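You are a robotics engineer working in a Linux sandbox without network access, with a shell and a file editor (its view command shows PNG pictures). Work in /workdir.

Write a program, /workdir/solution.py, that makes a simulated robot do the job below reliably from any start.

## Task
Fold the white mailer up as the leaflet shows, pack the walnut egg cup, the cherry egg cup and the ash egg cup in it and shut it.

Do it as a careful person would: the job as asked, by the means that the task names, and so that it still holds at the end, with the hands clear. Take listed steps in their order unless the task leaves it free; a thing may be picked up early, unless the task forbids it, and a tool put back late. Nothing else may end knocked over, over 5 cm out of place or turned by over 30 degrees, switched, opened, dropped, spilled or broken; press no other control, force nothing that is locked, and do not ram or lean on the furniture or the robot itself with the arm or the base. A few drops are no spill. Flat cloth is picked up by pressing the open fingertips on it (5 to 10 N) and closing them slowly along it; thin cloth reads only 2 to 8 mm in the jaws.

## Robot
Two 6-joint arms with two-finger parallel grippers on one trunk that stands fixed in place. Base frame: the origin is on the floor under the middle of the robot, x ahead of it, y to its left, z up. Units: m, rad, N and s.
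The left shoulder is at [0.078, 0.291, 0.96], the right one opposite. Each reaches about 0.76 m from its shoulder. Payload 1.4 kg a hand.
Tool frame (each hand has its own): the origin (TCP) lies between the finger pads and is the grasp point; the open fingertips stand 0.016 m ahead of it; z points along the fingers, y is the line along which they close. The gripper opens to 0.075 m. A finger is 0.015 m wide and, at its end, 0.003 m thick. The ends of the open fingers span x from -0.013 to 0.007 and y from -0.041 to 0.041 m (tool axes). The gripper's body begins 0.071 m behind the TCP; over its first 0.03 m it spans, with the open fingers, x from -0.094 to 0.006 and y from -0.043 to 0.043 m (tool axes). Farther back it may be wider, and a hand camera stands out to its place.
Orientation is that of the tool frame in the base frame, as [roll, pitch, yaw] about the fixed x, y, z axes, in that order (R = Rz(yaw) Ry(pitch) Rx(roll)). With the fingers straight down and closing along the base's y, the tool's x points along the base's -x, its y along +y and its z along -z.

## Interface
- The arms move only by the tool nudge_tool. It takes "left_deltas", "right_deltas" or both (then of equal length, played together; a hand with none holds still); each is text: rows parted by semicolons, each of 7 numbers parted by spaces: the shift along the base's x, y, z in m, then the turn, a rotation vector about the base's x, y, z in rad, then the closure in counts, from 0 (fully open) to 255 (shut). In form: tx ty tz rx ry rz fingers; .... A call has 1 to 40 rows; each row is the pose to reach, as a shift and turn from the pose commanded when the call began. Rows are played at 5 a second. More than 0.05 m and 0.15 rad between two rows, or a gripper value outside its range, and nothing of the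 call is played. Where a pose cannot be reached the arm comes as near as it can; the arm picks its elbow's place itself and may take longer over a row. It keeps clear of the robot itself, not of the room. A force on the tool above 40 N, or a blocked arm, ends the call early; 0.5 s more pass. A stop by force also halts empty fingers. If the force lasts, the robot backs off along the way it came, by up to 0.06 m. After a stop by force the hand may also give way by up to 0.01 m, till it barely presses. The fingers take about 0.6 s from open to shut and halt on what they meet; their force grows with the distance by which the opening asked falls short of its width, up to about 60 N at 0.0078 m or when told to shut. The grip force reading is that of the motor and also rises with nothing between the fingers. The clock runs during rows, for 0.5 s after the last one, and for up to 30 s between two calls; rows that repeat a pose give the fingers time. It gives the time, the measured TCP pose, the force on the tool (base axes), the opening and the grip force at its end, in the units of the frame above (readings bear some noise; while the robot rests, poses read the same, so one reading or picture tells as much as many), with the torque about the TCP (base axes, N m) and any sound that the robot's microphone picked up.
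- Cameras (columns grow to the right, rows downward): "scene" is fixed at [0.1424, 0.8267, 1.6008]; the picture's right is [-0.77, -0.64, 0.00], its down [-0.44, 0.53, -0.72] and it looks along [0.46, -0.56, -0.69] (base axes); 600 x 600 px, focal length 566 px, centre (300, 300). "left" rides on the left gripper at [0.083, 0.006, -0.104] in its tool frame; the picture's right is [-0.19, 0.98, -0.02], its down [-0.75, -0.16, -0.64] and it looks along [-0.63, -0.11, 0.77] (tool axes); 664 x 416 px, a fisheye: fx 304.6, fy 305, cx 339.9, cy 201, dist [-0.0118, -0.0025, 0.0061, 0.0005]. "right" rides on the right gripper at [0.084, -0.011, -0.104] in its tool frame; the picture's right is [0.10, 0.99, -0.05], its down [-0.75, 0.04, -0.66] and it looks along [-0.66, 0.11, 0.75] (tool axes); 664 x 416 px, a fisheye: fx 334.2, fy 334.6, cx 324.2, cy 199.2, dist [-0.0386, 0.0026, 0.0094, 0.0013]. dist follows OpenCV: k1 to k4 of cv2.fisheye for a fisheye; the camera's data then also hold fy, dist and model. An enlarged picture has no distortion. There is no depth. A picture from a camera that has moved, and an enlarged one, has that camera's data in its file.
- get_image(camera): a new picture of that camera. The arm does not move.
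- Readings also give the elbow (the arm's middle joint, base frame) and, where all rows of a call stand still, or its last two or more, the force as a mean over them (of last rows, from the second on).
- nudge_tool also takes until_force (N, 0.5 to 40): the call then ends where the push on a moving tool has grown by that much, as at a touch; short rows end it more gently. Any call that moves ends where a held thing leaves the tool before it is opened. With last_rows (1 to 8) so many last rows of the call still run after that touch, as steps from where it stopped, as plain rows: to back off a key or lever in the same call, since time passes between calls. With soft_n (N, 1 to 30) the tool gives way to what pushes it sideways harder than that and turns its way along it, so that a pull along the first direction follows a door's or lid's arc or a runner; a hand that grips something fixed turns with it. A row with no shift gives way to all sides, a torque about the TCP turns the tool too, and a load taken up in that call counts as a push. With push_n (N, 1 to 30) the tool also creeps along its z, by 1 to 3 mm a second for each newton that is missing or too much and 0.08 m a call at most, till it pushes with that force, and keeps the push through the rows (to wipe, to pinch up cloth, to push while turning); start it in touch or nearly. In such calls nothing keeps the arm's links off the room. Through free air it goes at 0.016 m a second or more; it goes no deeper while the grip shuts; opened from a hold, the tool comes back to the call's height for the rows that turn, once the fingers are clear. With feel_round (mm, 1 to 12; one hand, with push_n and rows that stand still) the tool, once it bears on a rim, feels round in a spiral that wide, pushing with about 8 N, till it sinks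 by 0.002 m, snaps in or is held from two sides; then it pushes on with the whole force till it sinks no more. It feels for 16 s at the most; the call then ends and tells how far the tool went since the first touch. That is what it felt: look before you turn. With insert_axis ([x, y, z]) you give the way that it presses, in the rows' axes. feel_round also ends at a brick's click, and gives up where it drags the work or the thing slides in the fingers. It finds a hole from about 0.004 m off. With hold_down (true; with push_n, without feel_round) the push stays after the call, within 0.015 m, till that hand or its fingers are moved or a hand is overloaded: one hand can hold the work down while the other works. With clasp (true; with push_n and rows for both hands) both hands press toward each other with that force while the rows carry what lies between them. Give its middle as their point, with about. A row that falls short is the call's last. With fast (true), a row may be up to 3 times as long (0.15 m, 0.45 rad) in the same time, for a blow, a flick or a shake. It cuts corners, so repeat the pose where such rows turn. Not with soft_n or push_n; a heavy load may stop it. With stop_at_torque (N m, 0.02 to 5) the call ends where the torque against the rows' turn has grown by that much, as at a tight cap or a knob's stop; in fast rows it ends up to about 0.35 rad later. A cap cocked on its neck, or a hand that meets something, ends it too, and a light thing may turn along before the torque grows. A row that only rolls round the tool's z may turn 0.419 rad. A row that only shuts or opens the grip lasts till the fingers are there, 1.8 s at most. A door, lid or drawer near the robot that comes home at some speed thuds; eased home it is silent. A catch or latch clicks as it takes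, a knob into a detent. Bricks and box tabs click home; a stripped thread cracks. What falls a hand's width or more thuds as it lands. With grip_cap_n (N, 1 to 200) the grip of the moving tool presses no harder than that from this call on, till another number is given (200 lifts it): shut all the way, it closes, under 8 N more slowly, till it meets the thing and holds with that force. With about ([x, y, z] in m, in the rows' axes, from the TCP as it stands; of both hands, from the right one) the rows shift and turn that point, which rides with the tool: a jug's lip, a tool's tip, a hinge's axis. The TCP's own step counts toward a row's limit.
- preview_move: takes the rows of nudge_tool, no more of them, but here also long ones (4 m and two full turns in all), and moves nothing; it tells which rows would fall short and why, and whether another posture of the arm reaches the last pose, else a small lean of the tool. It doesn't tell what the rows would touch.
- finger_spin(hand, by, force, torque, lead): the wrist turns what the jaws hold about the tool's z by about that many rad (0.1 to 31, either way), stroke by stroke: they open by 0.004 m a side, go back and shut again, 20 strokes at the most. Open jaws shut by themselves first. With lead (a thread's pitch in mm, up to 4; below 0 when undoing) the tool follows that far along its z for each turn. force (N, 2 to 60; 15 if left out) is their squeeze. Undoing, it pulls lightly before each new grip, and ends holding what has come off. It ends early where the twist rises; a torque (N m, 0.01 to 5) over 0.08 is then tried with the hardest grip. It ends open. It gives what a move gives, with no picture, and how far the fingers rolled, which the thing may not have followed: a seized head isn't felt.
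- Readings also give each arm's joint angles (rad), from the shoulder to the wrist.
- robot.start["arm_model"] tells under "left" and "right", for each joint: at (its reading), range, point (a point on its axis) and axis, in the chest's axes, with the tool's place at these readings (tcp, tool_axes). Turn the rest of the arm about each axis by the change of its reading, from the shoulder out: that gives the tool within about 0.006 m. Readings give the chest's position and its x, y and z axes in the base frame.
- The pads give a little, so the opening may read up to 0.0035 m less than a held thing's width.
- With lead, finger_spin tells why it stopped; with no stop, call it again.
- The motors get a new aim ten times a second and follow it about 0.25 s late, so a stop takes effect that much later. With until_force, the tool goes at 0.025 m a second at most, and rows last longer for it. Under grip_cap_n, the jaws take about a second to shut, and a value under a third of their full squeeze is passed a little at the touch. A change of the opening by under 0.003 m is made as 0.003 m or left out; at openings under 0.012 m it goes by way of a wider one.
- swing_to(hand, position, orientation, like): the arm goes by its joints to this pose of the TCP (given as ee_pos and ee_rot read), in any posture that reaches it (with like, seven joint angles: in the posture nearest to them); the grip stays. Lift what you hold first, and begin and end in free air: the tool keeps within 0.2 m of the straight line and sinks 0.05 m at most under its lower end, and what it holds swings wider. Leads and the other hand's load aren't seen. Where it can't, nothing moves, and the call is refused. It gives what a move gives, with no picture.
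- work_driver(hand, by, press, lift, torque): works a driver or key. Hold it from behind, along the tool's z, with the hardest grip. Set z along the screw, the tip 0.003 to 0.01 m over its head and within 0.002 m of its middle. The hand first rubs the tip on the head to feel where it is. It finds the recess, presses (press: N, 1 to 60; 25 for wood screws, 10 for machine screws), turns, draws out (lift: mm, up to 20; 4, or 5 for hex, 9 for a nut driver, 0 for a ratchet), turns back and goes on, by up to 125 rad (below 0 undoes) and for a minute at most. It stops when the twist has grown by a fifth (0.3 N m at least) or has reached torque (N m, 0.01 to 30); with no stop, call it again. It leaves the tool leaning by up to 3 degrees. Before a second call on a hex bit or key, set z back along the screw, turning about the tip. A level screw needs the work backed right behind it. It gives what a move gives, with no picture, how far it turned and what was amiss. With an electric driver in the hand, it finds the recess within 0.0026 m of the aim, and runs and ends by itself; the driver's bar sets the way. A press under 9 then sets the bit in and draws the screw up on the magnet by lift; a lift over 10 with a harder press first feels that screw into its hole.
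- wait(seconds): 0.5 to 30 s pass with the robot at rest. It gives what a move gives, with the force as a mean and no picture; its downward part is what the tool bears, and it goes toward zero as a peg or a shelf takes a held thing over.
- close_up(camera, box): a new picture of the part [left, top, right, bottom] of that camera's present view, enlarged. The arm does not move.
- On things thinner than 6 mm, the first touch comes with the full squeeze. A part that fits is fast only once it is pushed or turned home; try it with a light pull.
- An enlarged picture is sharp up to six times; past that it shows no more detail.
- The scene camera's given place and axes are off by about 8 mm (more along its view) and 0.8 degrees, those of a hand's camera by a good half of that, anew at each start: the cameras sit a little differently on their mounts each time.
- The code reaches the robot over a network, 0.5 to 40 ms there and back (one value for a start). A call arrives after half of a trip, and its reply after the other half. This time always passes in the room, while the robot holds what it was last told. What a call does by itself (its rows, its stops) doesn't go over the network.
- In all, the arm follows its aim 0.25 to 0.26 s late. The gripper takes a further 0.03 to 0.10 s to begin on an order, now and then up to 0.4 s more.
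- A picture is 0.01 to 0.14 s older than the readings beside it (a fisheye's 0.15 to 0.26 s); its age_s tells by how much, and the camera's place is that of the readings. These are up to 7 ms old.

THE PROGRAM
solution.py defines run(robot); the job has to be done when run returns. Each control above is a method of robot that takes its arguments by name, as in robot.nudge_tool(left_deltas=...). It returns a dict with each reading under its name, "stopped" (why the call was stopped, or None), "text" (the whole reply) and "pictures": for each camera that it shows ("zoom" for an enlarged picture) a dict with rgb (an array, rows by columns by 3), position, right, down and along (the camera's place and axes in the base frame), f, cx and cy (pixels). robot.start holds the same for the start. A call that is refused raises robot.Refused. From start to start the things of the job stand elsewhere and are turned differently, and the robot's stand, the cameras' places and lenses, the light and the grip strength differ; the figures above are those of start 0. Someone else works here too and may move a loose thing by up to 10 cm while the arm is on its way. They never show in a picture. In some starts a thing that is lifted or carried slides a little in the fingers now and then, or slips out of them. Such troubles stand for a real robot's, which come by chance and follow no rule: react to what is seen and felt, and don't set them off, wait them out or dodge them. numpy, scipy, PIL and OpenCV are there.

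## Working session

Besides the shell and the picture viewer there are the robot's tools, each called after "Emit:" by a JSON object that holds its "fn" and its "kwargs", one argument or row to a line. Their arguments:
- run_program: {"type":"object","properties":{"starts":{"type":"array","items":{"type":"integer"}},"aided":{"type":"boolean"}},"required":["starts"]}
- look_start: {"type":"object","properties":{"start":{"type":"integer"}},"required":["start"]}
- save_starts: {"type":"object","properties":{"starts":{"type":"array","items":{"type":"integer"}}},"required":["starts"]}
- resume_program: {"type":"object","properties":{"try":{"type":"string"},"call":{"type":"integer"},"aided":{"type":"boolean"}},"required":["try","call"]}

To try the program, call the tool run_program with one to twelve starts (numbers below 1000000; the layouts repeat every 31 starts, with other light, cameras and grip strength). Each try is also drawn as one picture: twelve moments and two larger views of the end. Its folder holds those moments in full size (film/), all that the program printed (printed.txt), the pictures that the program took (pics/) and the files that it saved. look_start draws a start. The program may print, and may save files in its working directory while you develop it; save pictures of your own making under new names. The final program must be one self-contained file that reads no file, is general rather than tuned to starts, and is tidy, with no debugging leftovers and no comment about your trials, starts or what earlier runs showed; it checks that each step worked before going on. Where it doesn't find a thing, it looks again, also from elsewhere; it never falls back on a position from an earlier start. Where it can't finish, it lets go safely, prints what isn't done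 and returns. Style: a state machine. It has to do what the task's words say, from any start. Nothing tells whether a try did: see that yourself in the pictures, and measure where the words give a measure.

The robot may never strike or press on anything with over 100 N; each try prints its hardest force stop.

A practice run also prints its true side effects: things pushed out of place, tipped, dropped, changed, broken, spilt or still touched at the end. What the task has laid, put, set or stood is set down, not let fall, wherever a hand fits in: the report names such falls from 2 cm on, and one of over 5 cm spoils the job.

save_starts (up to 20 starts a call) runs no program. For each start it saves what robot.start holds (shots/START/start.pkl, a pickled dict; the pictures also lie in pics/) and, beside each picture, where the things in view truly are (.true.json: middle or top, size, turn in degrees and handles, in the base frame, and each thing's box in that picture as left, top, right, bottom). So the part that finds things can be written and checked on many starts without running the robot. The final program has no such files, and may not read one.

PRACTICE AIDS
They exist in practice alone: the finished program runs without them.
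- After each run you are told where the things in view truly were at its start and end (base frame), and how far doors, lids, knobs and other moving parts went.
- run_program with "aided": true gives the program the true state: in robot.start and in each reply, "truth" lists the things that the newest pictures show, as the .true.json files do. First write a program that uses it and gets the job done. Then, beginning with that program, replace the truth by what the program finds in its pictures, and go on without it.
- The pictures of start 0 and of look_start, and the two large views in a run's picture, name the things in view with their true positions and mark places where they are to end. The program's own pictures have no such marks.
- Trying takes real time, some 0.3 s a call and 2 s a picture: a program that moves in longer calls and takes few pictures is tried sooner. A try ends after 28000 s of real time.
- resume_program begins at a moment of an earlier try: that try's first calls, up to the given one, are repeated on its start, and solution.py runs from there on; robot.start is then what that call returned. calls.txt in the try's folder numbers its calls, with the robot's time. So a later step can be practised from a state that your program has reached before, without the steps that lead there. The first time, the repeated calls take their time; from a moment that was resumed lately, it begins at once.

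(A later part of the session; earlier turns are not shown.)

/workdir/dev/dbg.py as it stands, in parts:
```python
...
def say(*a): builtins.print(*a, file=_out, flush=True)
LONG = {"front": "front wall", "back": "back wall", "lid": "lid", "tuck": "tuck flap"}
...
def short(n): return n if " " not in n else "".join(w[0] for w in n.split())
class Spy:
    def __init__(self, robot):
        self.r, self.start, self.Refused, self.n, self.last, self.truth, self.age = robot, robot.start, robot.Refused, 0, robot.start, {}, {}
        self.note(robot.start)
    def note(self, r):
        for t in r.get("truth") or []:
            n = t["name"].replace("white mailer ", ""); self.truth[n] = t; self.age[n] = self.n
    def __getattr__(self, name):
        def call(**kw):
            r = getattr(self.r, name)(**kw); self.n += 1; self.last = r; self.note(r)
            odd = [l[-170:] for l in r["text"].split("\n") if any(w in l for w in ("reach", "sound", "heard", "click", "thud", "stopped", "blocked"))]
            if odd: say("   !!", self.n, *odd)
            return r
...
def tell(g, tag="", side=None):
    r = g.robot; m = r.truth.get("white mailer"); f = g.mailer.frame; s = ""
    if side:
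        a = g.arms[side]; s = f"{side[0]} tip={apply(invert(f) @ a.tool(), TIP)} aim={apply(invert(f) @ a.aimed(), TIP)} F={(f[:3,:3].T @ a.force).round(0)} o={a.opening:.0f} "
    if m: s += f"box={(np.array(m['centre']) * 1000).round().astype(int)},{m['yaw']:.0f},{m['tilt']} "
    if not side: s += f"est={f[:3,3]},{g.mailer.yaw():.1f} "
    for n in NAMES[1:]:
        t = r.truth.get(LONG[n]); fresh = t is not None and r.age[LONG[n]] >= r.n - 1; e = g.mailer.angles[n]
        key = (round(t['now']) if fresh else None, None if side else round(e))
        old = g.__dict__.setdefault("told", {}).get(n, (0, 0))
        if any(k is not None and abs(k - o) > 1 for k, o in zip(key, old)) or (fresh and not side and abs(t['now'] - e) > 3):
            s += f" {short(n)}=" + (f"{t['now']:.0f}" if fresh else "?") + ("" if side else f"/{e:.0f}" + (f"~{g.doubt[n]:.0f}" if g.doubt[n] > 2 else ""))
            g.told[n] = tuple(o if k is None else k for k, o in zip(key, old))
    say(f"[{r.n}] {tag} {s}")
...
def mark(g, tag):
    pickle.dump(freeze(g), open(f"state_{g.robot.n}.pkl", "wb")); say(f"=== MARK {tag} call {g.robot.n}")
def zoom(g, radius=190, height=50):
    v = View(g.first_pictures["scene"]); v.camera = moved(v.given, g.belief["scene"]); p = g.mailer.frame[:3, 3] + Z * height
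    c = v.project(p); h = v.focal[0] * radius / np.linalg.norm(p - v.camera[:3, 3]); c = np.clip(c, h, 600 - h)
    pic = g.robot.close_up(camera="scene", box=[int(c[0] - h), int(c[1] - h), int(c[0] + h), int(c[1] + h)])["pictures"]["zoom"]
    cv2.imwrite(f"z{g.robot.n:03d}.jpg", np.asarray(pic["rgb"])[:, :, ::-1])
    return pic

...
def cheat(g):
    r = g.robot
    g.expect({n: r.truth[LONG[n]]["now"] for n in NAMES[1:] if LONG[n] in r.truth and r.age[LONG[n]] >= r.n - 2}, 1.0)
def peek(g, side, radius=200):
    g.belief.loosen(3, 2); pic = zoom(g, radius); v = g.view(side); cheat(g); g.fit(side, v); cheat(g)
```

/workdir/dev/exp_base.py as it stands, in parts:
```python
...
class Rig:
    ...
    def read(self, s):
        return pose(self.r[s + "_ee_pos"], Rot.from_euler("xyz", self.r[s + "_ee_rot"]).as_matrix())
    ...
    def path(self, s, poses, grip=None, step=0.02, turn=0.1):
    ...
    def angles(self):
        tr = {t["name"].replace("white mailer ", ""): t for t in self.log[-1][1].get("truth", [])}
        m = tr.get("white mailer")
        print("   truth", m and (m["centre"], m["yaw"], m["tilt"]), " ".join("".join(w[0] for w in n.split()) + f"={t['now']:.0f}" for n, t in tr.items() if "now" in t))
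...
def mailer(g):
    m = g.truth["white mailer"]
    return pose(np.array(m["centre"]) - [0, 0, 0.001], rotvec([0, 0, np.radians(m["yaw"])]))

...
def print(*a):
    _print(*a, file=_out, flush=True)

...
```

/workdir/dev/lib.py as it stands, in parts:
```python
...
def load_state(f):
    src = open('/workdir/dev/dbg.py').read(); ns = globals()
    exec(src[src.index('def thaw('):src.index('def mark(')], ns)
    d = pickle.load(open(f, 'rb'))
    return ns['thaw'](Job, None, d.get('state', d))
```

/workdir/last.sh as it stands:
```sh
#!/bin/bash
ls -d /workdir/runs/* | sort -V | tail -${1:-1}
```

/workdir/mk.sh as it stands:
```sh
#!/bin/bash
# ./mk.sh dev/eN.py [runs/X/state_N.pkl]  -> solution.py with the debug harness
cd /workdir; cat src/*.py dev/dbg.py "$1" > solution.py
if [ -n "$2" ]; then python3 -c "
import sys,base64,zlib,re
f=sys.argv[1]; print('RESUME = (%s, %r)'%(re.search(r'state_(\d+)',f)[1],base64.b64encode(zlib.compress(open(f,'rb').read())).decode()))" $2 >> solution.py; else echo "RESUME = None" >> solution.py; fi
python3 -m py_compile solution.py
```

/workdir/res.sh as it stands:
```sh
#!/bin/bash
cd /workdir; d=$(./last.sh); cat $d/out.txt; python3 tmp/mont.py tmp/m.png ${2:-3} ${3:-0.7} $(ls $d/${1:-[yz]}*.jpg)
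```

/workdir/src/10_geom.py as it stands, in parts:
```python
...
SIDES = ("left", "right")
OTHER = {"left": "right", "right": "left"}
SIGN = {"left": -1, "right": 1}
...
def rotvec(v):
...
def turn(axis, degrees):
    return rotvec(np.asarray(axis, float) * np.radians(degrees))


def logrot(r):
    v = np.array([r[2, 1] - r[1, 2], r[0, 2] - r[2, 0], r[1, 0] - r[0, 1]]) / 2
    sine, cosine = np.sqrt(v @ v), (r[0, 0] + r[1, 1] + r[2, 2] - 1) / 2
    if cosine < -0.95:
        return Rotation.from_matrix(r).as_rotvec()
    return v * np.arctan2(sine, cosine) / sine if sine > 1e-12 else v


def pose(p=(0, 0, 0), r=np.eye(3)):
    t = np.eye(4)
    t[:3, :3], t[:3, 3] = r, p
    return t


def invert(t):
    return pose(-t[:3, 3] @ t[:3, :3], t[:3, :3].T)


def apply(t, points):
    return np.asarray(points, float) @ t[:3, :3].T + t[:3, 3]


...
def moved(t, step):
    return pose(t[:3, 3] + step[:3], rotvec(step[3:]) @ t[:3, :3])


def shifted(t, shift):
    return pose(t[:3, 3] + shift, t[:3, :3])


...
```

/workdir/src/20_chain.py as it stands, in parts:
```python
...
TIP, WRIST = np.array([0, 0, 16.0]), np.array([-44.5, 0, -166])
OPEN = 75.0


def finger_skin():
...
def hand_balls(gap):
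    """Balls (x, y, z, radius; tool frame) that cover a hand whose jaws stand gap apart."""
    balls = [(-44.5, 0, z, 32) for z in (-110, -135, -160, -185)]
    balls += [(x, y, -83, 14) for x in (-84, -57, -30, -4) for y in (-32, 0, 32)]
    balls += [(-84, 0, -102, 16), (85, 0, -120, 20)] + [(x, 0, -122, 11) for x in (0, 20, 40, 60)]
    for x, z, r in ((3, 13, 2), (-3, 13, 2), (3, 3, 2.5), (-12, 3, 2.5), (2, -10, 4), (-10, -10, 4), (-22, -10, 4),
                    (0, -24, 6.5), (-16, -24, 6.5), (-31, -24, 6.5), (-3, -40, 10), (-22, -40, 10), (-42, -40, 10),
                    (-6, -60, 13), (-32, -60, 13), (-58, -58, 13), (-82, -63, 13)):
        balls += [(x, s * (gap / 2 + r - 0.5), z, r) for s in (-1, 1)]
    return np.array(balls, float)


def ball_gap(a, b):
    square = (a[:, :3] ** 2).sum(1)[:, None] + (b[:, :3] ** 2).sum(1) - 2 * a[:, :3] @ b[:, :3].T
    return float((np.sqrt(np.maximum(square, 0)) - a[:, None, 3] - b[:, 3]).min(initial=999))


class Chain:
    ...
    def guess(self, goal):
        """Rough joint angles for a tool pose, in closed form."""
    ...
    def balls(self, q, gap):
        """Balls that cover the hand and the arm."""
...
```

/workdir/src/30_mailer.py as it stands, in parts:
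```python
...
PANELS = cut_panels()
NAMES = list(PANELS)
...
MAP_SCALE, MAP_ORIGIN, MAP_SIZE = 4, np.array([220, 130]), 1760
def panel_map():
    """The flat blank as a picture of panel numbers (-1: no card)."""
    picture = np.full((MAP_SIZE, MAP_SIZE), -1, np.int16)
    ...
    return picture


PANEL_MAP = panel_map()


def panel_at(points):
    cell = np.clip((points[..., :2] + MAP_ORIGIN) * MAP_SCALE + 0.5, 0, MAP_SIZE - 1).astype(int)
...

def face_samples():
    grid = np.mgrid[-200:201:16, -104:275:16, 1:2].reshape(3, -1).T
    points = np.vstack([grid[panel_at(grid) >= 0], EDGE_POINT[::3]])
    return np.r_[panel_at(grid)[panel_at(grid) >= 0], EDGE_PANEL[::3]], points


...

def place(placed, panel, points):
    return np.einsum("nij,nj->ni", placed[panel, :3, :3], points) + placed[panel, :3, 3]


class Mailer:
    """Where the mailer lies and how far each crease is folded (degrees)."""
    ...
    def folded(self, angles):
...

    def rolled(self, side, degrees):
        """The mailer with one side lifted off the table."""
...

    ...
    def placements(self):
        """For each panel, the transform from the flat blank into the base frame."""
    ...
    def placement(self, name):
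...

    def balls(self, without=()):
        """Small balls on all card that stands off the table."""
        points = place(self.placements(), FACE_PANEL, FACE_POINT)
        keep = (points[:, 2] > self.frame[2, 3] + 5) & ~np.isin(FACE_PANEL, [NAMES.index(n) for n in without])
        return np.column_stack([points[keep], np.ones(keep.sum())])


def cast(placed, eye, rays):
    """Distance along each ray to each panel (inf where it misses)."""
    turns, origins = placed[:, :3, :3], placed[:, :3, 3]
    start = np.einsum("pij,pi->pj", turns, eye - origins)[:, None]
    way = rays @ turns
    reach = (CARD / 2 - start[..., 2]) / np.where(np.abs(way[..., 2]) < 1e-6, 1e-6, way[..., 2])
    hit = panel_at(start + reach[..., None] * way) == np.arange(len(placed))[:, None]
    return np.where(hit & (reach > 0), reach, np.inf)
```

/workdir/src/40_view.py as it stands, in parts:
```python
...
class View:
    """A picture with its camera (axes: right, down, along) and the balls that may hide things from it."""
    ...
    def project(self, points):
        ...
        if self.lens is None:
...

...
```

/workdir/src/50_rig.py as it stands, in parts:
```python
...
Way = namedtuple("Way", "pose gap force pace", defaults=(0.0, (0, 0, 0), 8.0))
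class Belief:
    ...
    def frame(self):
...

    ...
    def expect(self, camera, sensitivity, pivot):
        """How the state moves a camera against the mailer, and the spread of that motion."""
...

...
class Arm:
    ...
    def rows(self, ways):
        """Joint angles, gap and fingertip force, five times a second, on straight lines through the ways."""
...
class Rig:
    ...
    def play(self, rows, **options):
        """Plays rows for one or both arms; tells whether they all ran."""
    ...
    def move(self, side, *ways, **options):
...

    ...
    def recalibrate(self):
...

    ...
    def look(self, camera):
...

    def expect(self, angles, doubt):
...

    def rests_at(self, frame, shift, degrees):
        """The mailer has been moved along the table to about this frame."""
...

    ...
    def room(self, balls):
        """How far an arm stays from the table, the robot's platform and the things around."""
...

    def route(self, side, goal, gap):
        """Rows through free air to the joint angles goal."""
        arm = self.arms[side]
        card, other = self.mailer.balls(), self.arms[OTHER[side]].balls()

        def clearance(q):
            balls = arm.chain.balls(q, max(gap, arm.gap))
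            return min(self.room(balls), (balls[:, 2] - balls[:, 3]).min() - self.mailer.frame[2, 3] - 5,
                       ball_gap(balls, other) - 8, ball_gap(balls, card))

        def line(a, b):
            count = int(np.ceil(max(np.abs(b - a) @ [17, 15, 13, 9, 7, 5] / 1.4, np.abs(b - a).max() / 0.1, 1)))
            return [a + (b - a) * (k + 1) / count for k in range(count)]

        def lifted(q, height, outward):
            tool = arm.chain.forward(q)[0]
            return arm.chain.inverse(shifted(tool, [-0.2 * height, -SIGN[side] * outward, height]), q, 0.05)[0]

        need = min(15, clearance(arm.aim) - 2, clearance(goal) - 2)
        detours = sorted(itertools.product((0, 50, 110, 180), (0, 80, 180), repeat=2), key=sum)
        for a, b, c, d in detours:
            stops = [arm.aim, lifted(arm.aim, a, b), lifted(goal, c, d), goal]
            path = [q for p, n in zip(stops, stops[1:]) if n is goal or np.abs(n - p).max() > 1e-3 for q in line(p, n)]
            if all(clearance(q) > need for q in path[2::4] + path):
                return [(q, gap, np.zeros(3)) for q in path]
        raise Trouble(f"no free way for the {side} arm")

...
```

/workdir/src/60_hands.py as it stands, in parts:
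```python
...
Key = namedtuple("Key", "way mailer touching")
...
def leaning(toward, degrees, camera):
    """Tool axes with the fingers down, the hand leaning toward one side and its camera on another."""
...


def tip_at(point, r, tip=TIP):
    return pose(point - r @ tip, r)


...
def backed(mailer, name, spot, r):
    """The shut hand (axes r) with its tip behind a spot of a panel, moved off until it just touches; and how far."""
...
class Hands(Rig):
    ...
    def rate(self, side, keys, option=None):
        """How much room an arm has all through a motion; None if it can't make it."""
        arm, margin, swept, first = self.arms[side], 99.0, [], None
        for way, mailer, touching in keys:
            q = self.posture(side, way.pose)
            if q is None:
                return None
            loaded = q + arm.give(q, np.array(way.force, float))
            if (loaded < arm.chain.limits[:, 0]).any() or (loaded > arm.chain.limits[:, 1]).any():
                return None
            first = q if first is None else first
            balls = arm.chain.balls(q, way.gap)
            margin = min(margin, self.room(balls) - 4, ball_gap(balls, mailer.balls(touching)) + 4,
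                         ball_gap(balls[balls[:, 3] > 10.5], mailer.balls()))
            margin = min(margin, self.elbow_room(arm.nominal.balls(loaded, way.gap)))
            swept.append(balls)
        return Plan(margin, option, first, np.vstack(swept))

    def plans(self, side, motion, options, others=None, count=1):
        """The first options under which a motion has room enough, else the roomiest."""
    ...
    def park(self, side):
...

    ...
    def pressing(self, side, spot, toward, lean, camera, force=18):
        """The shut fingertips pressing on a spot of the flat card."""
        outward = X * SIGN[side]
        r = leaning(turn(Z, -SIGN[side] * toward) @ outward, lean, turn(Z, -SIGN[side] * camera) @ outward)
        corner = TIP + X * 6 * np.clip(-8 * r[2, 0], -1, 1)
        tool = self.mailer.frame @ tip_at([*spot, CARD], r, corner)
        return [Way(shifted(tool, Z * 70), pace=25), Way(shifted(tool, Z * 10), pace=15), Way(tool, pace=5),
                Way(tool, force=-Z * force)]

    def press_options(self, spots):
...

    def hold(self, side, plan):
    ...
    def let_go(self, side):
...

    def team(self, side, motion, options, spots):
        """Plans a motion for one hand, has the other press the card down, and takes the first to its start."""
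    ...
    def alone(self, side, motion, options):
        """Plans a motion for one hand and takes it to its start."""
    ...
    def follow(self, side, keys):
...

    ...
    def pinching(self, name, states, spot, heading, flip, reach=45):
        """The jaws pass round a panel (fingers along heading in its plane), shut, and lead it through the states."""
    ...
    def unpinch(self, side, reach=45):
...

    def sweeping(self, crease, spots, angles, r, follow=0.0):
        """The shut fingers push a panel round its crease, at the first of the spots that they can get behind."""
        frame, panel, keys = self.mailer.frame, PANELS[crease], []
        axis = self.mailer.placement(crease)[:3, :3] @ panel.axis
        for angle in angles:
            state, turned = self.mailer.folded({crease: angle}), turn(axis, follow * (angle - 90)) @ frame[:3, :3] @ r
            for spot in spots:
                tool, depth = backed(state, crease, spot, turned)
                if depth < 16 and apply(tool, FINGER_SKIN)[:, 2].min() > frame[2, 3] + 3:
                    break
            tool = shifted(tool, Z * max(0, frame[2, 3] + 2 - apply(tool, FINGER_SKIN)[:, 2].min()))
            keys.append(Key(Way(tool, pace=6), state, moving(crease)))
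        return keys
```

```bash
cd /workdir && ./res.sh
```

```text
[104] look r 0.78x402 0.3s box=[345   6 746],-71,0 est=[340.5   6.4 741.5],-70.6 
     plan r [(29, (45, 110, -1))] 0.0s
[108] look r 0.91x288 0.0s box=[345   6 746],-71,0 est=[339.2   5.8 741.2],-70.6 
[109] pinch1 r tip=[ 44.3 -61.5  21.6] aim=[ 45.  -59.6  22.1] F=[ 0. -0.  0.] o=30 box=[345   6 746],-71,0 
[110] pinch2 r tip=[ 44.5 -62.3  20.9] aim=[ 45.  -59.6  22.1] F=[-0. -0.  1.] o=14 box=[345   6 746],-71,0 
[111] pinch3 r tip=[ 44.4 -61.9  20.6] aim=[ 45.  -59.6  22.1] F=[ 1. -0.  1.] o=1 box=[343   6 746],-71,0 
[112] pinch4 r tip=[ 50.9 -60.2  35. ] aim=[ 50.8 -59.6  33.1] F=[-0.  0.  4.] o=1 box=[345   3 770],-71,11  rfe=-8 rbe=4 ro=6 rt=3 ri=2
Traceback (most recent call last):
  File "solution.py", line 1268, in run
    experiment(g)
    ~~~~~~~~~~^^^
  File "solution.py", line 1294, in experiment
    say({n: (np.array(t["centre"]) * 1000 - 746)[2].round() for n, t in g.robot.truth.items() if g.robot.age[n] == g.robot.n})
                      ~^^^^^^^^^^
KeyError: 'centre'

=== MARK end call 113
```

View /workdir/tmp/m.png

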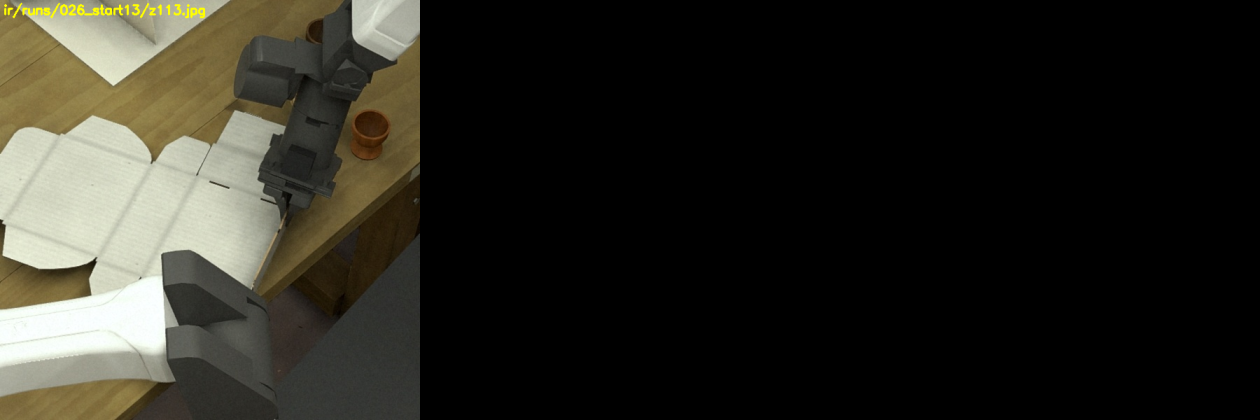

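```bash
cd /workdir && sed -i '/say({n: (np/d' dev/x1.py && ./mk.sh dev/x1.py runs/025_start13/state_101.pkl
```

```text
(no output)
```

Emit:
{"fn": "resume_program", "kwargs": {
  "try": "025_start13",
  "call": 101,
  "aided": true
}}

```text
start 13: the program ran to its end; ended at 463 s after 38 calls; force stops 0; side effects: order box right side is still touched; picture: runs/027_start13/film.png
truly, at the start (base frame, m): white mailer middle [0.41, 0.018, 0.746], turned -72.0 degrees; walnut egg cup middle [0.436, -0.306, 0.768], turned -77.0 degrees; white mailer inside top [0.414, 0.019, 0.747], turned -72.0 degrees; cherry egg cup middle [0.31, -0.228, 0.768], turned -109.0 degrees; ash egg cup middle [0.39, -0.217, 0.768], turned -77.0 degrees; white mailer front wall middle [0.329, -0.008, 0.746], turned to 0.0 degrees (shut 90.0, open 0.0); white mailer left front ear middle [0.295, 0.101, 0.746], turned to -0.0 degrees (shut 90.0, open 0.0); white mailer left outer wall middle [0.374, 0.13, 0.746], turned to 0.0 degrees (shut 90.0, open 0.0); white mailer left wall top middle [0.365, 0.158, 0.746], turned to 0.0 degrees (shut 90.0, open 0.0); white mailer right front ear middle [0.365, -0.116, 0.746], turned to -0.0 degrees (shut 90.0, open 0.0); white mailer left inner wall middle [0.356, 0.186, 0.746], turned to 0.0 degrees (shut 90.0, open 0.0); white mailer right inner wall middle [0.464, -0.15, 0.746], turned to 0.0 degrees (shut 90.0, open 0.0); white mailer right wall top middle [0.455, -0.122, 0.746], turned to 0.0 degrees (shut 90.0, open 0.0); white mailer right outer wall middle [0.446, -0.094, 0.746], turned to 0.0 degrees (shut 90.0, open 0.0); white mailer back wall middle [0.491, 0.044, 0.746], turned to -0.0 degrees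 (shut 90.0, open 0.0); white mailer left back ear middle [0.455, 0.152, 0.746], turned to 0.0 degrees (shut 90.0, open 0.0)
truly, at the end (base frame, m): white mailer middle [0.343, 0.005, 0.746], turned -70.0 degrees; walnut egg cup middle [0.436, -0.306, 0.768], turned -77.0 degrees; white mailer inside top [0.346, 0.006, 0.747], turned -70.0 degrees; cherry egg cup middle [0.31, -0.228, 0.768], turned -109.0 degrees; ash egg cup middle [0.39, -0.217, 0.768], turned -77.0 degrees; white mailer right outer wall middle [0.382, -0.106, 0.746], turned to -0.0 degrees (shut 90.0, open 0.0); white mailer right wall top middle [0.392, -0.134, 0.746], turned to 1.2 degrees (shut 90.0, open 0.0); white mailer right front ear middle [0.321, -0.124, 0.772], turned to -7.9 degrees (shut 90.0, open 0.0); white mailer right inner wall middle [0.402, -0.161, 0.748], turned to 1.2 degrees (shut 90.0, open 0.0); white mailer left lid wing middle [0.421, 0.142, 0.842], turned to -1.5 degrees (shut 90.0, open 0.0); white mailer right back ear middle [0.448, -0.078, 0.768], turned to 1.4 degrees (shut 90.0, open 0.0); white mailer front wall middle [0.286, -0.015, 0.773], turned to 86.9 degrees (shut 90.0, open 0.0); white mailer left back ear middle [0.372, 0.137, 0.768], turned to 0.4 degrees (shut 90.0, open 0.0); white mailer back wall middle [0.411, 0.03, 0.769], turned to 57.5 degrees (shut 90.0, open 0.0); white mailer right lid wing middle [0.489, -0.052, 0.843], turned to 1.1 degrees (shut 90.0, open 0.0); white mailer lid middle [0.453, 0.044, 0.841], turned to 0.9 degrees (shut 90.0, open 0.0)
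truly, parts that move: white mailer front wall turns from 90 (shut) to 0 (open) degrees: 0 at the start, 0 to 89.8 on the way, 86.9 at the end; white mailer left front ear turns from 90 (shut) to 0 (open) degrees: -0 at the start, -10.8 to -0 on the way, -10.8 at the end; white mailer left outer wall turns from 90 (shut) to 0 (open) degrees: 0 at the start, 0 to 0.1 on the way, 0 at the end; white mailer left wall top turns from 90 (shut) to 0 (open) degrees: 0 at the start, 0 to 0 on the way, -0 at the end; white mailer right front ear turns from 90 (shut) to 0 (open) degrees: -0 at the start, -8.5 to -0 on the way, -7.9 at the end; white mailer left inner wall turns from 90 (shut) to 0 (open) degrees: 0 at the start, 0 to 0 on the way, -0 at the end; white mailer right inner wall turns from 90 (shut) to 0 (open) degrees: 0 at the start, 0 to 2.4 on the way, 1.2 at the end; white mailer right wall top turns from 90 (shut) to 0 (open) degrees: 0 at the start, 0 to 2.7 on the way, 1.2 at the end
```

```bash
cd /workdir && ./res.sh
```

```text
[104] look r 0.78x402 0.3s box=[345   6 746],-71,0 est=[340.5   6.3 741.4],-70.5 
     plan r [(29, (45, 110, -1))] 0.0s
[107] look r 0.91x294 0.0s box=[345   6 746],-71,0 est=[339.4   6.3 741.3],-70.6 
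[108] pinch1 r tip=[ 46.  -63.1  20.5] aim=[ 45.  -59.6  22.1] F=[ 0. -0.  1.] o=30 box=[345   6 746],-71,0 
[109] pinch2 r tip=[ 46.1 -62.5  19.9] aim=[ 45.  -59.6  22.1] F=[ 0. -1. -0.] o=14 box=[345   6 746],-71,0 
[110] pinch3 r tip=[ 46.1 -62.5  19.9] aim=[ 45.  -59.6  22.1] F=[ 1. -0.  2.] o=1 box=[343   6 746],-72,0 
[111] pinch4 r tip=[ 52.  -59.3  35.2] aim=[ 50.8 -59.7  33.1] F=[-0.  1.  1.] o=1 box=[346   4 771],-71,11  rfe=-8 rbe=4 ro=6 rt=3 ri=2
     plan l [(14, (190, -15, 15, 0, -15))] 0.2s
=== MARK rolled call 114
[115] wing1 l tip=[-91.1 188.7  40.4] aim=[-89.6 190.   43.9] F=[ 0.  1. -1.] o=30 box=[346   4 771],-71,11 
[116] wing2 l tip=[-90.1 188.4  40.8] aim=[-89.6 190.   43.9] F=[1. 1. 0.] o=14 box=[346   4 770],-71,11  rbe=6
[117] wing3 l tip=[-89.  188.2  45.5] aim=[-89.6 190.   43.9] F=[-1.  1.  1.] o=1 box=[346   5 770],-71,11  lid=2 lw=14 rbe=8
[119] unrolled l tip=[-94.4 179.3  48.9] aim=[-94.6 181.   48.8] F=[-1.  2.  0.] o=1 box=[342   5 751],-71,2  front=90 back=7 lid=10 rbe=1 ro=1 rt=1
[120] free l tip=[-94.3 179.5  49. ] aim=[-94.6 181.   48.8] F=[-1.  1. -1.] o=1 box=[343   5 750],-71,3  front=87
     plan r [(21, ((130, -20), 30, 25, 135))] 0.5s
[125] arc l tip=[-94.9 143.3  99.1] aim=[-95.  142.4 101.9] F=[ 0.  2. -1.] o=1 box=[342   5 748],-70,1  back=37 lid=13 lw=3
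[127] arc l tip=[-94.2  84.1 128.9] aim=[-94.9  82.9 129.9] F=[-0.  2.  0.] o=1 box=[342   5 747],-70,0  lid=11 lw=-7
[129] arc l tip=[-93.3  30.7 130.8] aim=[-94.6  27.7 128.5] F=[ 0.  2. -1.] o=1 box=[342   5 746],-70,0  lw=-15
[131] arc l tip=[-92.9  23.3 129.8] aim=[-94.6  10.9 120.7] F=[-2.  1.  6.] o=1 box=[342   5 746],-70,0  lid=9
[133] arc l tip=[-92.   13.3 127. ] aim=[-94.6  -2.2 107.5] F=[-11.  -2.  13.] o=1 box=[342   5 746],-70,0  lid=5 lw=-13
[135] held l tip=[-92.   13.3 127. ] aim=[-94.6  -2.2 107.5] F=[-11.  -2.  13.] o=1 box=[342   5 746],-70,0  lid=1
[136] back l tip=[-89.6  93.4 134.9] aim=[-95.   94.5 126.6] F=[-0. -1.  0.] o=1 box=[343   5 750],-70,2  back=72 lw=-4
[139] look l FAILED 0.2s box=[343   5 746],-70,0 est=[339.4   6.3 741.3],-70.6  back=58/58 lw=-2/-2 rfe=-8/-8
=== MARK end call 139
```

View /workdir/tmp/m.png

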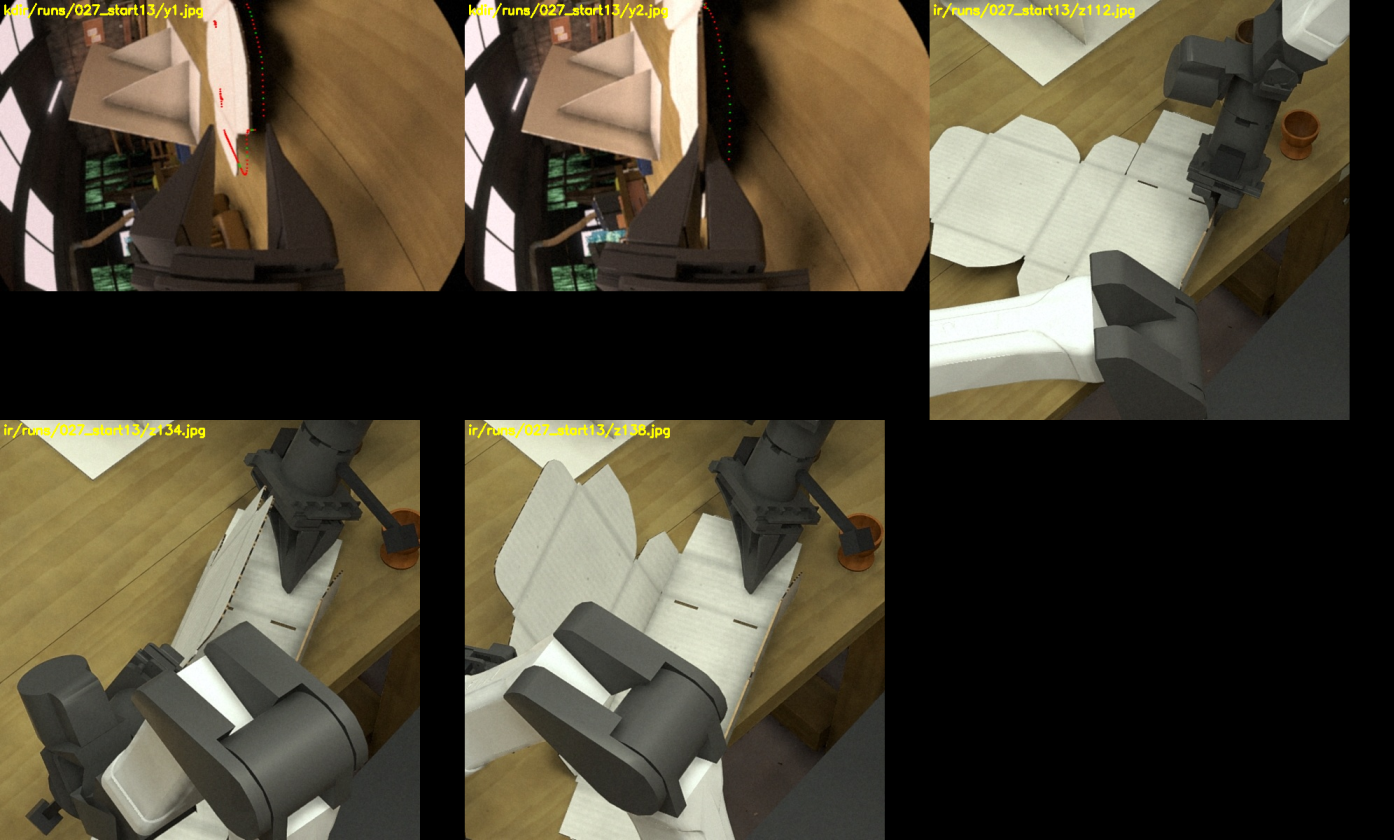

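```bash
cd /workdir
python3 - <<'EOF'
s=open('/workdir/src/30_mailer.py').read()
a=s.index("def face_samples"); b=s.index("def place(")
s=s[:a]+s[b:]
s=s.replace('''PANEL_MAP = panel_map()
''','''PANEL_MAP = panel_map()
PANEL_DISTANCE = np.array([ndimage.distance_transform_edt(PANEL_MAP[::MAP_SCALE, ::MAP_SCALE] != number)
                           for number in range(len(NAMES))], np.float32)
''')
a=s.index("    def balls(self, without"); b=s.index("def cast(")
s=s[:a]+'''    def gap(self, balls, touching=()):
        """How far balls stay from the card; the fingers may meet the floor and the panels named."""
        placed = self.placements()
        local = (balls[:, :3] - placed[:, None, :3, 3]) @ placed[:, :3, :3]
        cell = np.clip(local[..., :2] + MAP_ORIGIN, 0, len(PANEL_DISTANCE[0]) - 1)
        column, row = np.round(cell).astype(int).transpose(2, 0, 1)
        beside = PANEL_DISTANCE[np.arange(len(NAMES))[:, None], row, column] + np.abs(local[..., :2] + MAP_ORIGIN - cell).max(-1)
        allowed = np.array([name in touching or self.lies(name) for name in NAMES])[:, None] & (balls[:, 3] < FINGER)
        return float(np.where(allowed, 999, np.hypot(beside, local[..., 2]) - balls[:, 3] - 1).min())

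    def lies(self, name):
        return name == "floor" or self.angles[name] < 8 and self.lies(PANELS[name].parent)


'''+s[b:]
open('/workdir/src/30_mailer.py','w').write(s)
s=open('/workdir/src/20_chain.py').read()
s=s.replace("OPEN = 75.0\n","OPEN = 75.0\nFINGER = 10.5\n")
s=s.replace('''    for x, z, r in ((3, 13, 2), (-3, 13, 2), (3, 3, 2.5), (-12, 3, 2.5), (2, -10, 4), (-10, -10, 4), (-22, -10, 4),
                    (0, -24, 6.5), (-16, -24, 6.5), (-31, -24, 6.5), (-3, -40, 10), (-22, -40, 10), (-42, -40, 10),
''','''    for x, z, r in ((4, 14, 2), (-5, 14, 2), (4, 8, 2), (-10, 8, 2), (3, 2, 3), (-14, 2, 3), (3, -4, 3), (-19, -4, 3),
                    (2, -12, 4), (-11, -12, 4), (-24, -12, 4), (0, -24, 6.5), (-16, -24, 6.5), (-31, -24, 6.5),
                    (-3, -40, 10), (-22, -40, 10), (-42, -40, 10),
''')
open('/workdir/src/20_chain.py','w').write(s)
s=open('/workdir/src/50_rig.py').read()
s=s.replace("        card, other = self.mailer.balls(), self.arms[OTHER[side]].balls()","        other = self.arms[OTHER[side]].balls()").replace("ball_gap(balls, card)","self.mailer.gap(balls)")
open('/workdir/src/50_rig.py','w').write(s)
s=open('/workdir/src/60_hands.py').read()
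s=s.replace("        card, other = self.mailer.balls(), self.arms[OTHER[side]].balls()","        other = self.arms[OTHER[side]].balls()").replace("ball_gap(balls, card)","self.mailer.gap(balls)")
s=s.replace('''ball_gap(balls, mailer.balls(touching)) + 4,
                         ball_gap(balls[balls[:, 3] > 10.5], mailer.balls()))''','''mailer.gap(balls, touching))''')
a=s.index("    def sweeping(")
s=s[:a]+'''    def sweeping(self, crease, spot, angles, first, last):
        """The shut fingers push a panel round its crease, while the hand turns from one attitude to another."""
        keys = []
        for share, angle in zip(np.linspace(0, 1, len(angles)), angles):
            state = self.mailer.folded({crease: angle})
            r = self.mailer.frame[:3, :3] @ rotvec(share * logrot(last @ first.T)) @ first
            keys.append(Key(Way(backed(state, crease, spot, r)[0], pace=6), state, [crease]))
        return keys


'''
s=s.replace('''def tip_at(''','''def attitude(side, toward, lean, camera):
    """The same in the mailer's axes, for either side: bearings count from outward (0) by the front (90)."""
    outward, sense = X * SIGN[side], -SIGN[side]
    return leaning(turn(Z, sense * toward) @ outward, lean, turn(Z, sense * camera) @ outward)


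def tip_at(''')
s=s.replace('''        outward = X * SIGN[side]
        r = leaning(turn(Z, -SIGN[side] * toward) @ outward, lean, turn(Z, -SIGN[side] * camera) @ outward)
''','''        r = attitude(side, toward, lean, camera)
''')
open('/workdir/src/60_hands.py','w').write(s)
EOF
cat > tmp/search.py <<'EOF'
import sys; sys.path.insert(0,'dev')
from lib import *
g=load_state('runs/025_start13/state_101.pkl'); g.things=np.zeros((0,4))
g.belief.mean[:108]=0; g.recalibrate()
POSES=[pose([x,0,740],turn(Z,-90)) for x in (350,430)]
def score(side,motion,angles,o,extra=None):
    worst=99
    for f in POSES:
        g.mailer=Mailer(f,angles); arm=g.arms[side]
        keys=motion(*o)
        for way,m,t in keys:
            q=arm.nominal.guess(way.pose); lim=arm.nominal.limits
            slack=min((q-lim[:,0]).min(),(lim[:,1]-q).min(),q[2]-.6)
            b=arm.nominal.balls(q,way.gap)
            behind=(f[0,3]+185-b[:,0]-b[:,3])[b[:,2]-b[:,3]<1010].min()
            worst=min(worst,(slack-.08)*80,g.room(b)-4,m.gap(b,t),behind)
    return worst-(extra(keys,o) if extra else 0)
def search(side,motion,angles,lo,hi,extra=None,n=300,seeds=3,cap=16):
    rnd=np.random.default_rng(0); lo,hi=np.array(lo,float),np.array(hi,float)
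    f=lambda o:score(side,motion,angles,o,extra)
    pop=sorted(((f(o),tuple(o)) for o in rnd.uniform(lo,hi,(n,len(lo)))),reverse=True)[:seeds]
    for v,o in pop:
        o=np.array(o)
        for k in range(250):
            c=np.clip(o+rnd.normal(size=len(o))*(hi-lo)*.08*(1-k/280),lo,hi); w=f(c)
            if w>v: v,o=w,c
        print(f"  {v:.1f} (room {score(side,motion,angles,o):.1f})",o.round().astype(int))
if __name__=='__main__':
  for name,sv in (("left front ear",-1),("left back ear",1)):
    print(name)
    spot=(-130,sv*76)
    mo=lambda *o:g.sweeping(name,spot,np.linspace(-15,150,7),attitude("left",*o[:3]),attitude("left",*o[3:]))
    def extra(keys,o): return .7*max(-apply(invert(k.mailer.placement(name))@k.way.pose,TIP)[2]*w for k,w in zip(keys,(.3,.5,.8,1,1,1,1)))
    search("left",mo,{"front":82,"back":82,"left front ear":88},[-40,0,-20]*2,[140,55,200]*2,extra)
EOF
time python3 tmp/search.py
```

```text
left front ear
  12.7 (room 17.9) [ -9  46 -13  71   6 153]
  13.5 (room 17.5) [ 32  13 162  15  39  79]
  10.0 (room 15.1) [ -7   4 163  16  25   8]
left back ear
  5.9 (room 10.2) [ 21  54 126  89  37 117]
  4.5 (room 9.2) [ 25  51 133  72  43  62]
  7.4 (room 11.7) [ 27  48 109  26  52 143]
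real	0m22.348s
user	0m22.379s
sys	0m0.088s
```

```bash
cd /workdir && cat >> dev/dbg.py <<'EOF'
def ang(g, *names):
    """true angles of some creases, by zooming on them until they are listed"""
    out = []
    for n in names:
        r = g.robot
        if r.age.get(LONG[n], -9) < r.moved:
            v = View(g.first_pictures["scene"]); v.camera = moved(v.given, g.belief["scene"])
            c = v.project(apply(g.mailer.placement(n), [*PANELS[n].outline.mean(0), 0]))
            r.close_up(camera="scene", box=[int(c[0] - 14), int(c[1] - 14), int(c[0] + 14), int(c[1] + 14)])
        for cam in SIDES:
            if r.age.get(LONG[n], -9) < r.moved: r.get_image(camera=cam)
        out.append(f"{short(n)}={r.truth[LONG[n]]['now']:.0f}" if r.age.get(LONG[n], -9) >= r.moved else short(n) + "=?")
    return " ".join(out)
def cups_as_things(g):
    g.things = np.array([[*np.array(t["centre"]) * 1000, 28] for n, t in g.robot.truth.items() if n.endswith("egg cup") and "centre" in t] + [[0, 0, 0, 1]])
EOF
sed -i 's/        self.note(robot.start)$/        self.moved = 0/; s/self.n += 1; self.last = r; self.note(r)/self.n += 1; self.last = r; self.note(r); self.moved = self.moved if name in ("get_image", "close_up") else self.n/; s/^    try:\n        experiment/XX/' dev/dbg.py
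python3 - <<'EOF'
s=open('/workdir/dev/dbg.py').read()
s=s.replace("    try:\n        experiment(g)","    spy.note(robot.start)\n    try:\n        experiment(g)")
s=s.replace("r.age[LONG[n]] >= r.n - 2}","r.age[LONG[n]] >= r.moved}").replace("r.age[LONG[n]] >= r.n - 1;","r.age[LONG[n]] >= r.moved;")
open('/workdir/dev/dbg.py','w').write(s)
EOF
cat > dev/x1.py <<'EOF'
def experiment(g):
    m = g.mailer
    k2 = g.pinching("front",[g.mailer, g.mailer.rolled("left",12)],(45,-80),110,-1)
    def mo(v,h,w0,w1,w2): return g.pinching("left wing",[m.rolled("left",12).folded({'left wing':w0})]+[m.folded({"back":a,"lid":l,"left wing":np.interp(a,[20,60,105],[max(12,w0),w1,w2])}) for a, l in ((20,0),(55,-12),(85,-22),(110,-32),(130,-42),(150,-52))],(-95,v),h,-1)
    p = g.plans("left", mo, [(190, -15, 15, 0, -15)])[0]; k = mo(*p.option)
    g.follow("left", k[:4])
    g.play({"right": g.arms["right"].rows([k2[3].way]), "left": g.arms["left"].rows([k[4].way])})
    g.unpinch("right")
    g.expect({"back": 20}, 5)
    held = g.plans("right", lambda *o: [Key(w, s.mailer, ()) for w in g.pressing("right", *o)[::3] for s in k[4::2]], g.press_options([(130, -20)]), p.swept)[0]
    g.hold("right", held)
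    for kk in k[5:]:
        g.move("left", kk.way._replace(force=kk.mailer.placement("back")[:3, 2] * kk.mailer.angles["back"] / 50)); tell(g, "arc " + ang(g, "back", "lid"), "left")
    zoom(g); g.robot.wait(seconds=15)
    g.move("left", Way(m.folded({"back": 82, "lid": -15}).placement("left wing") @ invert(k[-1].mailer.placement("left wing")) @ k[-1].way.pose))
    g.unpinch("left", 60); say(ang(g, "back", "lid")); cheat(g)
    g.park("left"); g.let_go("right"); peek(g, "right")
    target = pose([385, 60, g.mailer.frame[2, 3]], turn(Z, -90))
    def mo2(u,h,f): return g.pinching("front",[g.mailer, Mailer(shifted(g.mailer.frame, 4 * Z), g.mailer.angles), Mailer(shifted(target, 4 * Z), g.mailer.angles), Mailer(target, g.mailer.angles)],(u,-80),h,f)
    g.follow("right", mo2(*g.alone("right", mo2, [(u,h,f) for u in (45,) for h in (110,125,140,90) for f in (1,-1)])))
    g.rests_at(target, 4, 2); g.unpinch("right", 80); peek(g, "right")
    mark(g, "walls")
    for side in SIDES:
      for name, sv, a, b in (("front ear", -1, (30, 30, 85), (30, 30, 85)), ("back ear", 1, (25, 52, 118), (75, 40, 95))):
        name = side + " " + name; wall = name.split()[1]
        mo = lambda: g.sweeping(name, (130 * SIGN[side], sv * 76), np.linspace(-25, 155, 7), attitude(side, *a), attitude(side, *b))
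        g.team(side, mo, [()], [(-70 * SIGN[side], 0), (-50 * SIGN[side], 0)]); g.look(side)
        keys = mo()
        for i in (2, 4, 6):
            g.follow(side, keys[i - 1:i + 1]); tell(g, ang(g, name, wall), side)
        g.robot.wait(seconds=10)
        g.follow(side, keys[:2:-1]); tell(g, "rest " + ang(g, name, wall), side); cheat(g)
      zoom(g)
    g.park("right"); g.let_go("left"); peek(g, "left")
EOF
./mk.sh dev/x1.py runs/027_start13/state_114.pkl
```

```text
(no output)
```

Emit:
{"fn": "resume_program", "kwargs": {
  "try": "027_start13",
  "call": 114,
  "aided": true
}}

```text
start 13: the program ran to its end; ended at 483 s after 36 calls; force stops 0; side effects: none; picture: runs/028_start13/film.png
truly, at the start (base frame, m): white mailer middle [0.41, 0.018, 0.746], turned -72.0 degrees; walnut egg cup middle [0.436, -0.306, 0.768], turned -77.0 degrees; white mailer inside top [0.414, 0.019, 0.747], turned -72.0 degrees; cherry egg cup middle [0.31, -0.228, 0.768], turned -109.0 degrees; ash egg cup middle [0.39, -0.217, 0.768], turned -77.0 degrees; white mailer front wall middle [0.329, -0.008, 0.746], turned to 0.0 degrees (shut 90.0, open 0.0); white mailer left front ear middle [0.295, 0.101, 0.746], turned to -0.0 degrees (shut 90.0, open 0.0); white mailer left outer wall middle [0.374, 0.13, 0.746], turned to 0.0 degrees (shut 90.0, open 0.0); white mailer left wall top middle [0.365, 0.158, 0.746], turned to 0.0 degrees (shut 90.0, open 0.0); white mailer right front ear middle [0.365, -0.116, 0.746], turned to -0.0 degrees (shut 90.0, open 0.0); white mailer left inner wall middle [0.356, 0.186, 0.746], turned to 0.0 degrees (shut 90.0, open 0.0); white mailer right inner wall middle [0.464, -0.15, 0.746], turned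 to 0.0 degrees (shut 90.0, open 0.0); white mailer right wall top middle [0.455, -0.122, 0.746], turned to 0.0 degrees (shut 90.0, open 0.0); white mailer right outer wall middle [0.446, -0.094, 0.746], turned to 0.0 degrees (shut 90.0, open 0.0); white mailer back wall middle [0.491, 0.044, 0.746], turned to -0.0 degrees (shut 90.0, open 0.0); white mailer left back ear middle [0.455, 0.152, 0.746], turned to 0.0 degrees (shut 90.0, open 0.0)
truly, at the end (base frame, m): white mailer middle [0.388, 0.059, 0.746], turned -91.0 degrees; walnut egg cup middle [0.436, -0.306, 0.768], turned -77.0 degrees; white mailer inside top [0.392, 0.059, 0.747], turned -91.0 degrees; cherry egg cup middle [0.31, -0.228, 0.768], turned -109.0 degrees; ash egg cup middle [0.39, -0.217, 0.768], turned -77.0 degrees; white mailer right front ear middle [0.322, -0.053, 0.772], turned to -7.9 degrees (shut 90.0, open 0.0); white mailer front wall middle [0.328, 0.06, 0.773], turned to 86.7 degrees (shut 90.0, open 0.0); white mailer right outer wall middle [0.386, -0.059, 0.746], turned to 0.2 degrees (shut 90.0, open 0.0); white mailer right wall top middle [0.385, -0.088, 0.747], turned to 1.2 degrees (shut 90.0, open 0.0); white mailer right back ear middle [0.451, -0.056, 0.771], turned to -1.2 degrees (shut 90.0, open 0.0); white mailer right inner wall middle [0.385, -0.117, 0.748], turned to 1.2 degrees (shut 90.0, open 0.0); white mailer back wall middle [0.453, 0.058, 0.773], turned to 76.4 degrees (shut 90.0, open 0.0); white mailer right lid wing middle [0.49, -0.045, 0.849], turned to 1.0 degrees (shut 90.0, open 0.0); white mailer lid middle [0.491, 0.057, 0.847], turned to -20.0 degrees (shut 90.0, open 0.0); white mailer left front ear middle [0.325, 0.174, 0.772], turned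 to -10.8 degrees (shut 90.0, open 0.0); white mailer left outer wall middle [0.39, 0.177, 0.746], turned to 0.1 degrees (shut 90.0, open 0.0)
truly, parts that move: white mailer front wall turns from 90 (shut) to 0 (open) degrees: 0 at the start, 0 to 91.1 on the way, 86.7 at the end; white mailer left front ear turns from 90 (shut) to 0 (open) degrees: -0 at the start, -10.8 to -0 on the way, -10.8 at the end; white mailer left outer wall turns from 90 (shut) to 0 (open) degrees: 0 at the start, 0 to 0.2 on the way, 0.1 at the end; white mailer left wall top turns from 90 (shut) to 0 (open) degrees: 0 at the start, 0 to 0 on the way, -0 at the end; white mailer right front ear turns from 90 (shut) to 0 (open) degrees: -0 at the start, -8.5 to -0 on the way, -7.9 at the end; white mailer left inner wall turns from 90 (shut) to 0 (open) degrees: 0 at the start, 0 to 0 on the way, -0 at the end; white mailer right inner wall turns from 90 (shut) to 0 (open) degrees: 0 at the start, 0 to 2.3 on the way, 1.2 at the end; white mailer right wall top turns from 90 (shut) to 0 (open) degrees: 0 at the start, 0 to 2.6 on the way, 1.2 at the end
```

```bash
cd /workdir && ./res.sh z 3 0.6
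```

```text
     plan l [(10, (190, -15, 15, 0, -15))] 0.0s
     plan r [(14, ((130, -20), 30, 25, 0))] 0.0s
[121] arc back=35 lid=9 l tip=[-96.  148.   94.5] aim=[-95. 146.  98.] F=[ 0.  1. -2.] o=1 box=[340   5 749],-69,2  back=35 lid=9 rbe=1 ro=2 rt=1
[122] arc back=61 lid=3 l tip=[-95.9 105.7 121.6] aim=[-94.9 100.3 122.6] F=[0. 2. 0.] o=1 box=[339   5 747],-69,0  back=61 lid=3 lw=-9 ro=0
[126] arc back=82 lid=-2 l tip=[-95.5  68.4 131.1] aim=[-94.6  59.7 126.5] F=[-1.  3.  4.] o=1 box=[339   5 746],-69,0  back=82 lid=-2 lw=-16
[130] arc back=? lid=-13 l tip=[-94.6  37.6 131.3] aim=[-94.6  30.2 119.5] F=[-5.  2.  8.] o=1 box=[339   5 746],-69,0  lid=-13
[134] arc back=? lid=-44 l tip=[-94.5  -1.5 111.6] aim=[-94.6   4.7 105.1] F=[-4.  1.  7.] o=1 box=[339   5 746],-69,0  lid=-44 lbe=-3 lw=-18 rbe=-4
back=78 lid=-20
[142] look r 0.91x323 0.1s box=[339   5 746],-69,0 est=[334.1   5.  741.1],-69.0  back=78/78 lid=-20/-20 lw=?/-4 rbe=-1/-1
     plan r [(24, (45, 110, -1))] 0.0s
[150] look r 0.73x331 0.3s box=[388  59 746],-91,0 est=[382.6  59.2 741.1],-90.8  back=76/76 rfe=-8/-8
=== MARK walls call 150
     plan l [(-19, ())] 0.0s
     plan r [(33, ((70, 0), 30, 25, 45))] 0.0s
Traceback (most recent call last):
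  File "solution.py", line 1270, in run
    experiment(g)
    ~~~~~~~~~~^^^
  File "solution.py", line 1330, in experiment
    g.team(side, mo, [()], [(-70 * SIGN[side], 0), (-50 * SIGN[side], 0)]); g.look(side)
    ~~~~~~^^^^^^^^^^^^^^^^^^^^^^^^^^^^^^^^^^^^^^^^^^^^^^^^^^^^^^^^^^^^^^^^
  File "solution.py", line 1043, in team
    raise Trouble("the arms have no room for a fold")
<run_path>.Trouble: the arms have no room for a fold

=== MARK end call 150
```

View /workdir/tmp/m.png

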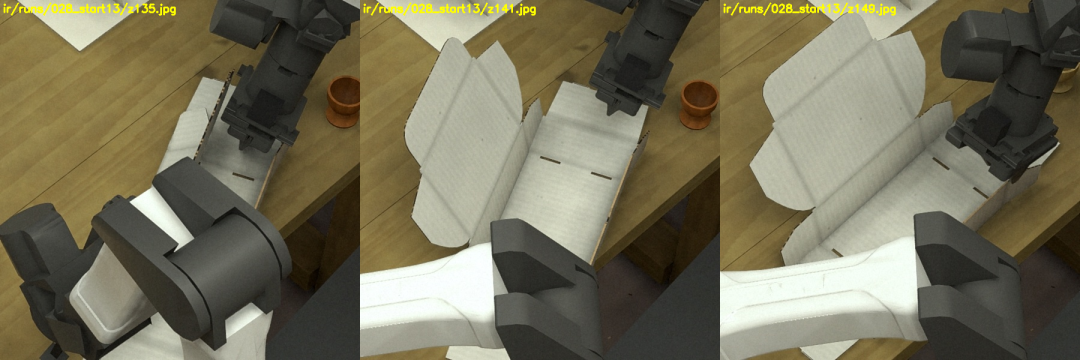

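```bash
cd /workdir
cat > dev/x1.py <<'EOF'
def experiment(g):
    for side in SIDES:
      for name, sv, options in (("front ear", -1, [((t, 30, c), (20, 32, 80)) for t in (20, 0, -20) for c in (80, 50, 20)]), ("back ear", 1, [((25, 52, 118), (75, 40, 95)), ((15, 45, 100), (50, 35, 95))])):
        name = side + " " + name; wall = name.split()[1]
        mo = lambda a, b: g.sweeping(name, (130 * SIGN[side], sv * 76), np.linspace(-25, 155, 7), attitude(side, *a), attitude(side, *b))
        o = g.team(side, mo, options, [(-70 * SIGN[side], 0), (-50 * SIGN[side], 0)]); g.look(side)
        keys = mo(*o)
        for i in (2, 4, 6):
            g.follow(side, keys[i - 1:i + 1]); tell(g, ang(g, name, wall), side)
        g.robot.wait(seconds=10)
        g.follow(side, keys[:2:-1]); tell(g, "rest " + ang(g, name, wall), side); cheat(g)
      zoom(g)
    g.park("right"); g.let_go("left"); peek(g, "left")
EOF
./mk.sh dev/x1.py runs/028_start13/state_150.pkl
```

```text
(no output)
```

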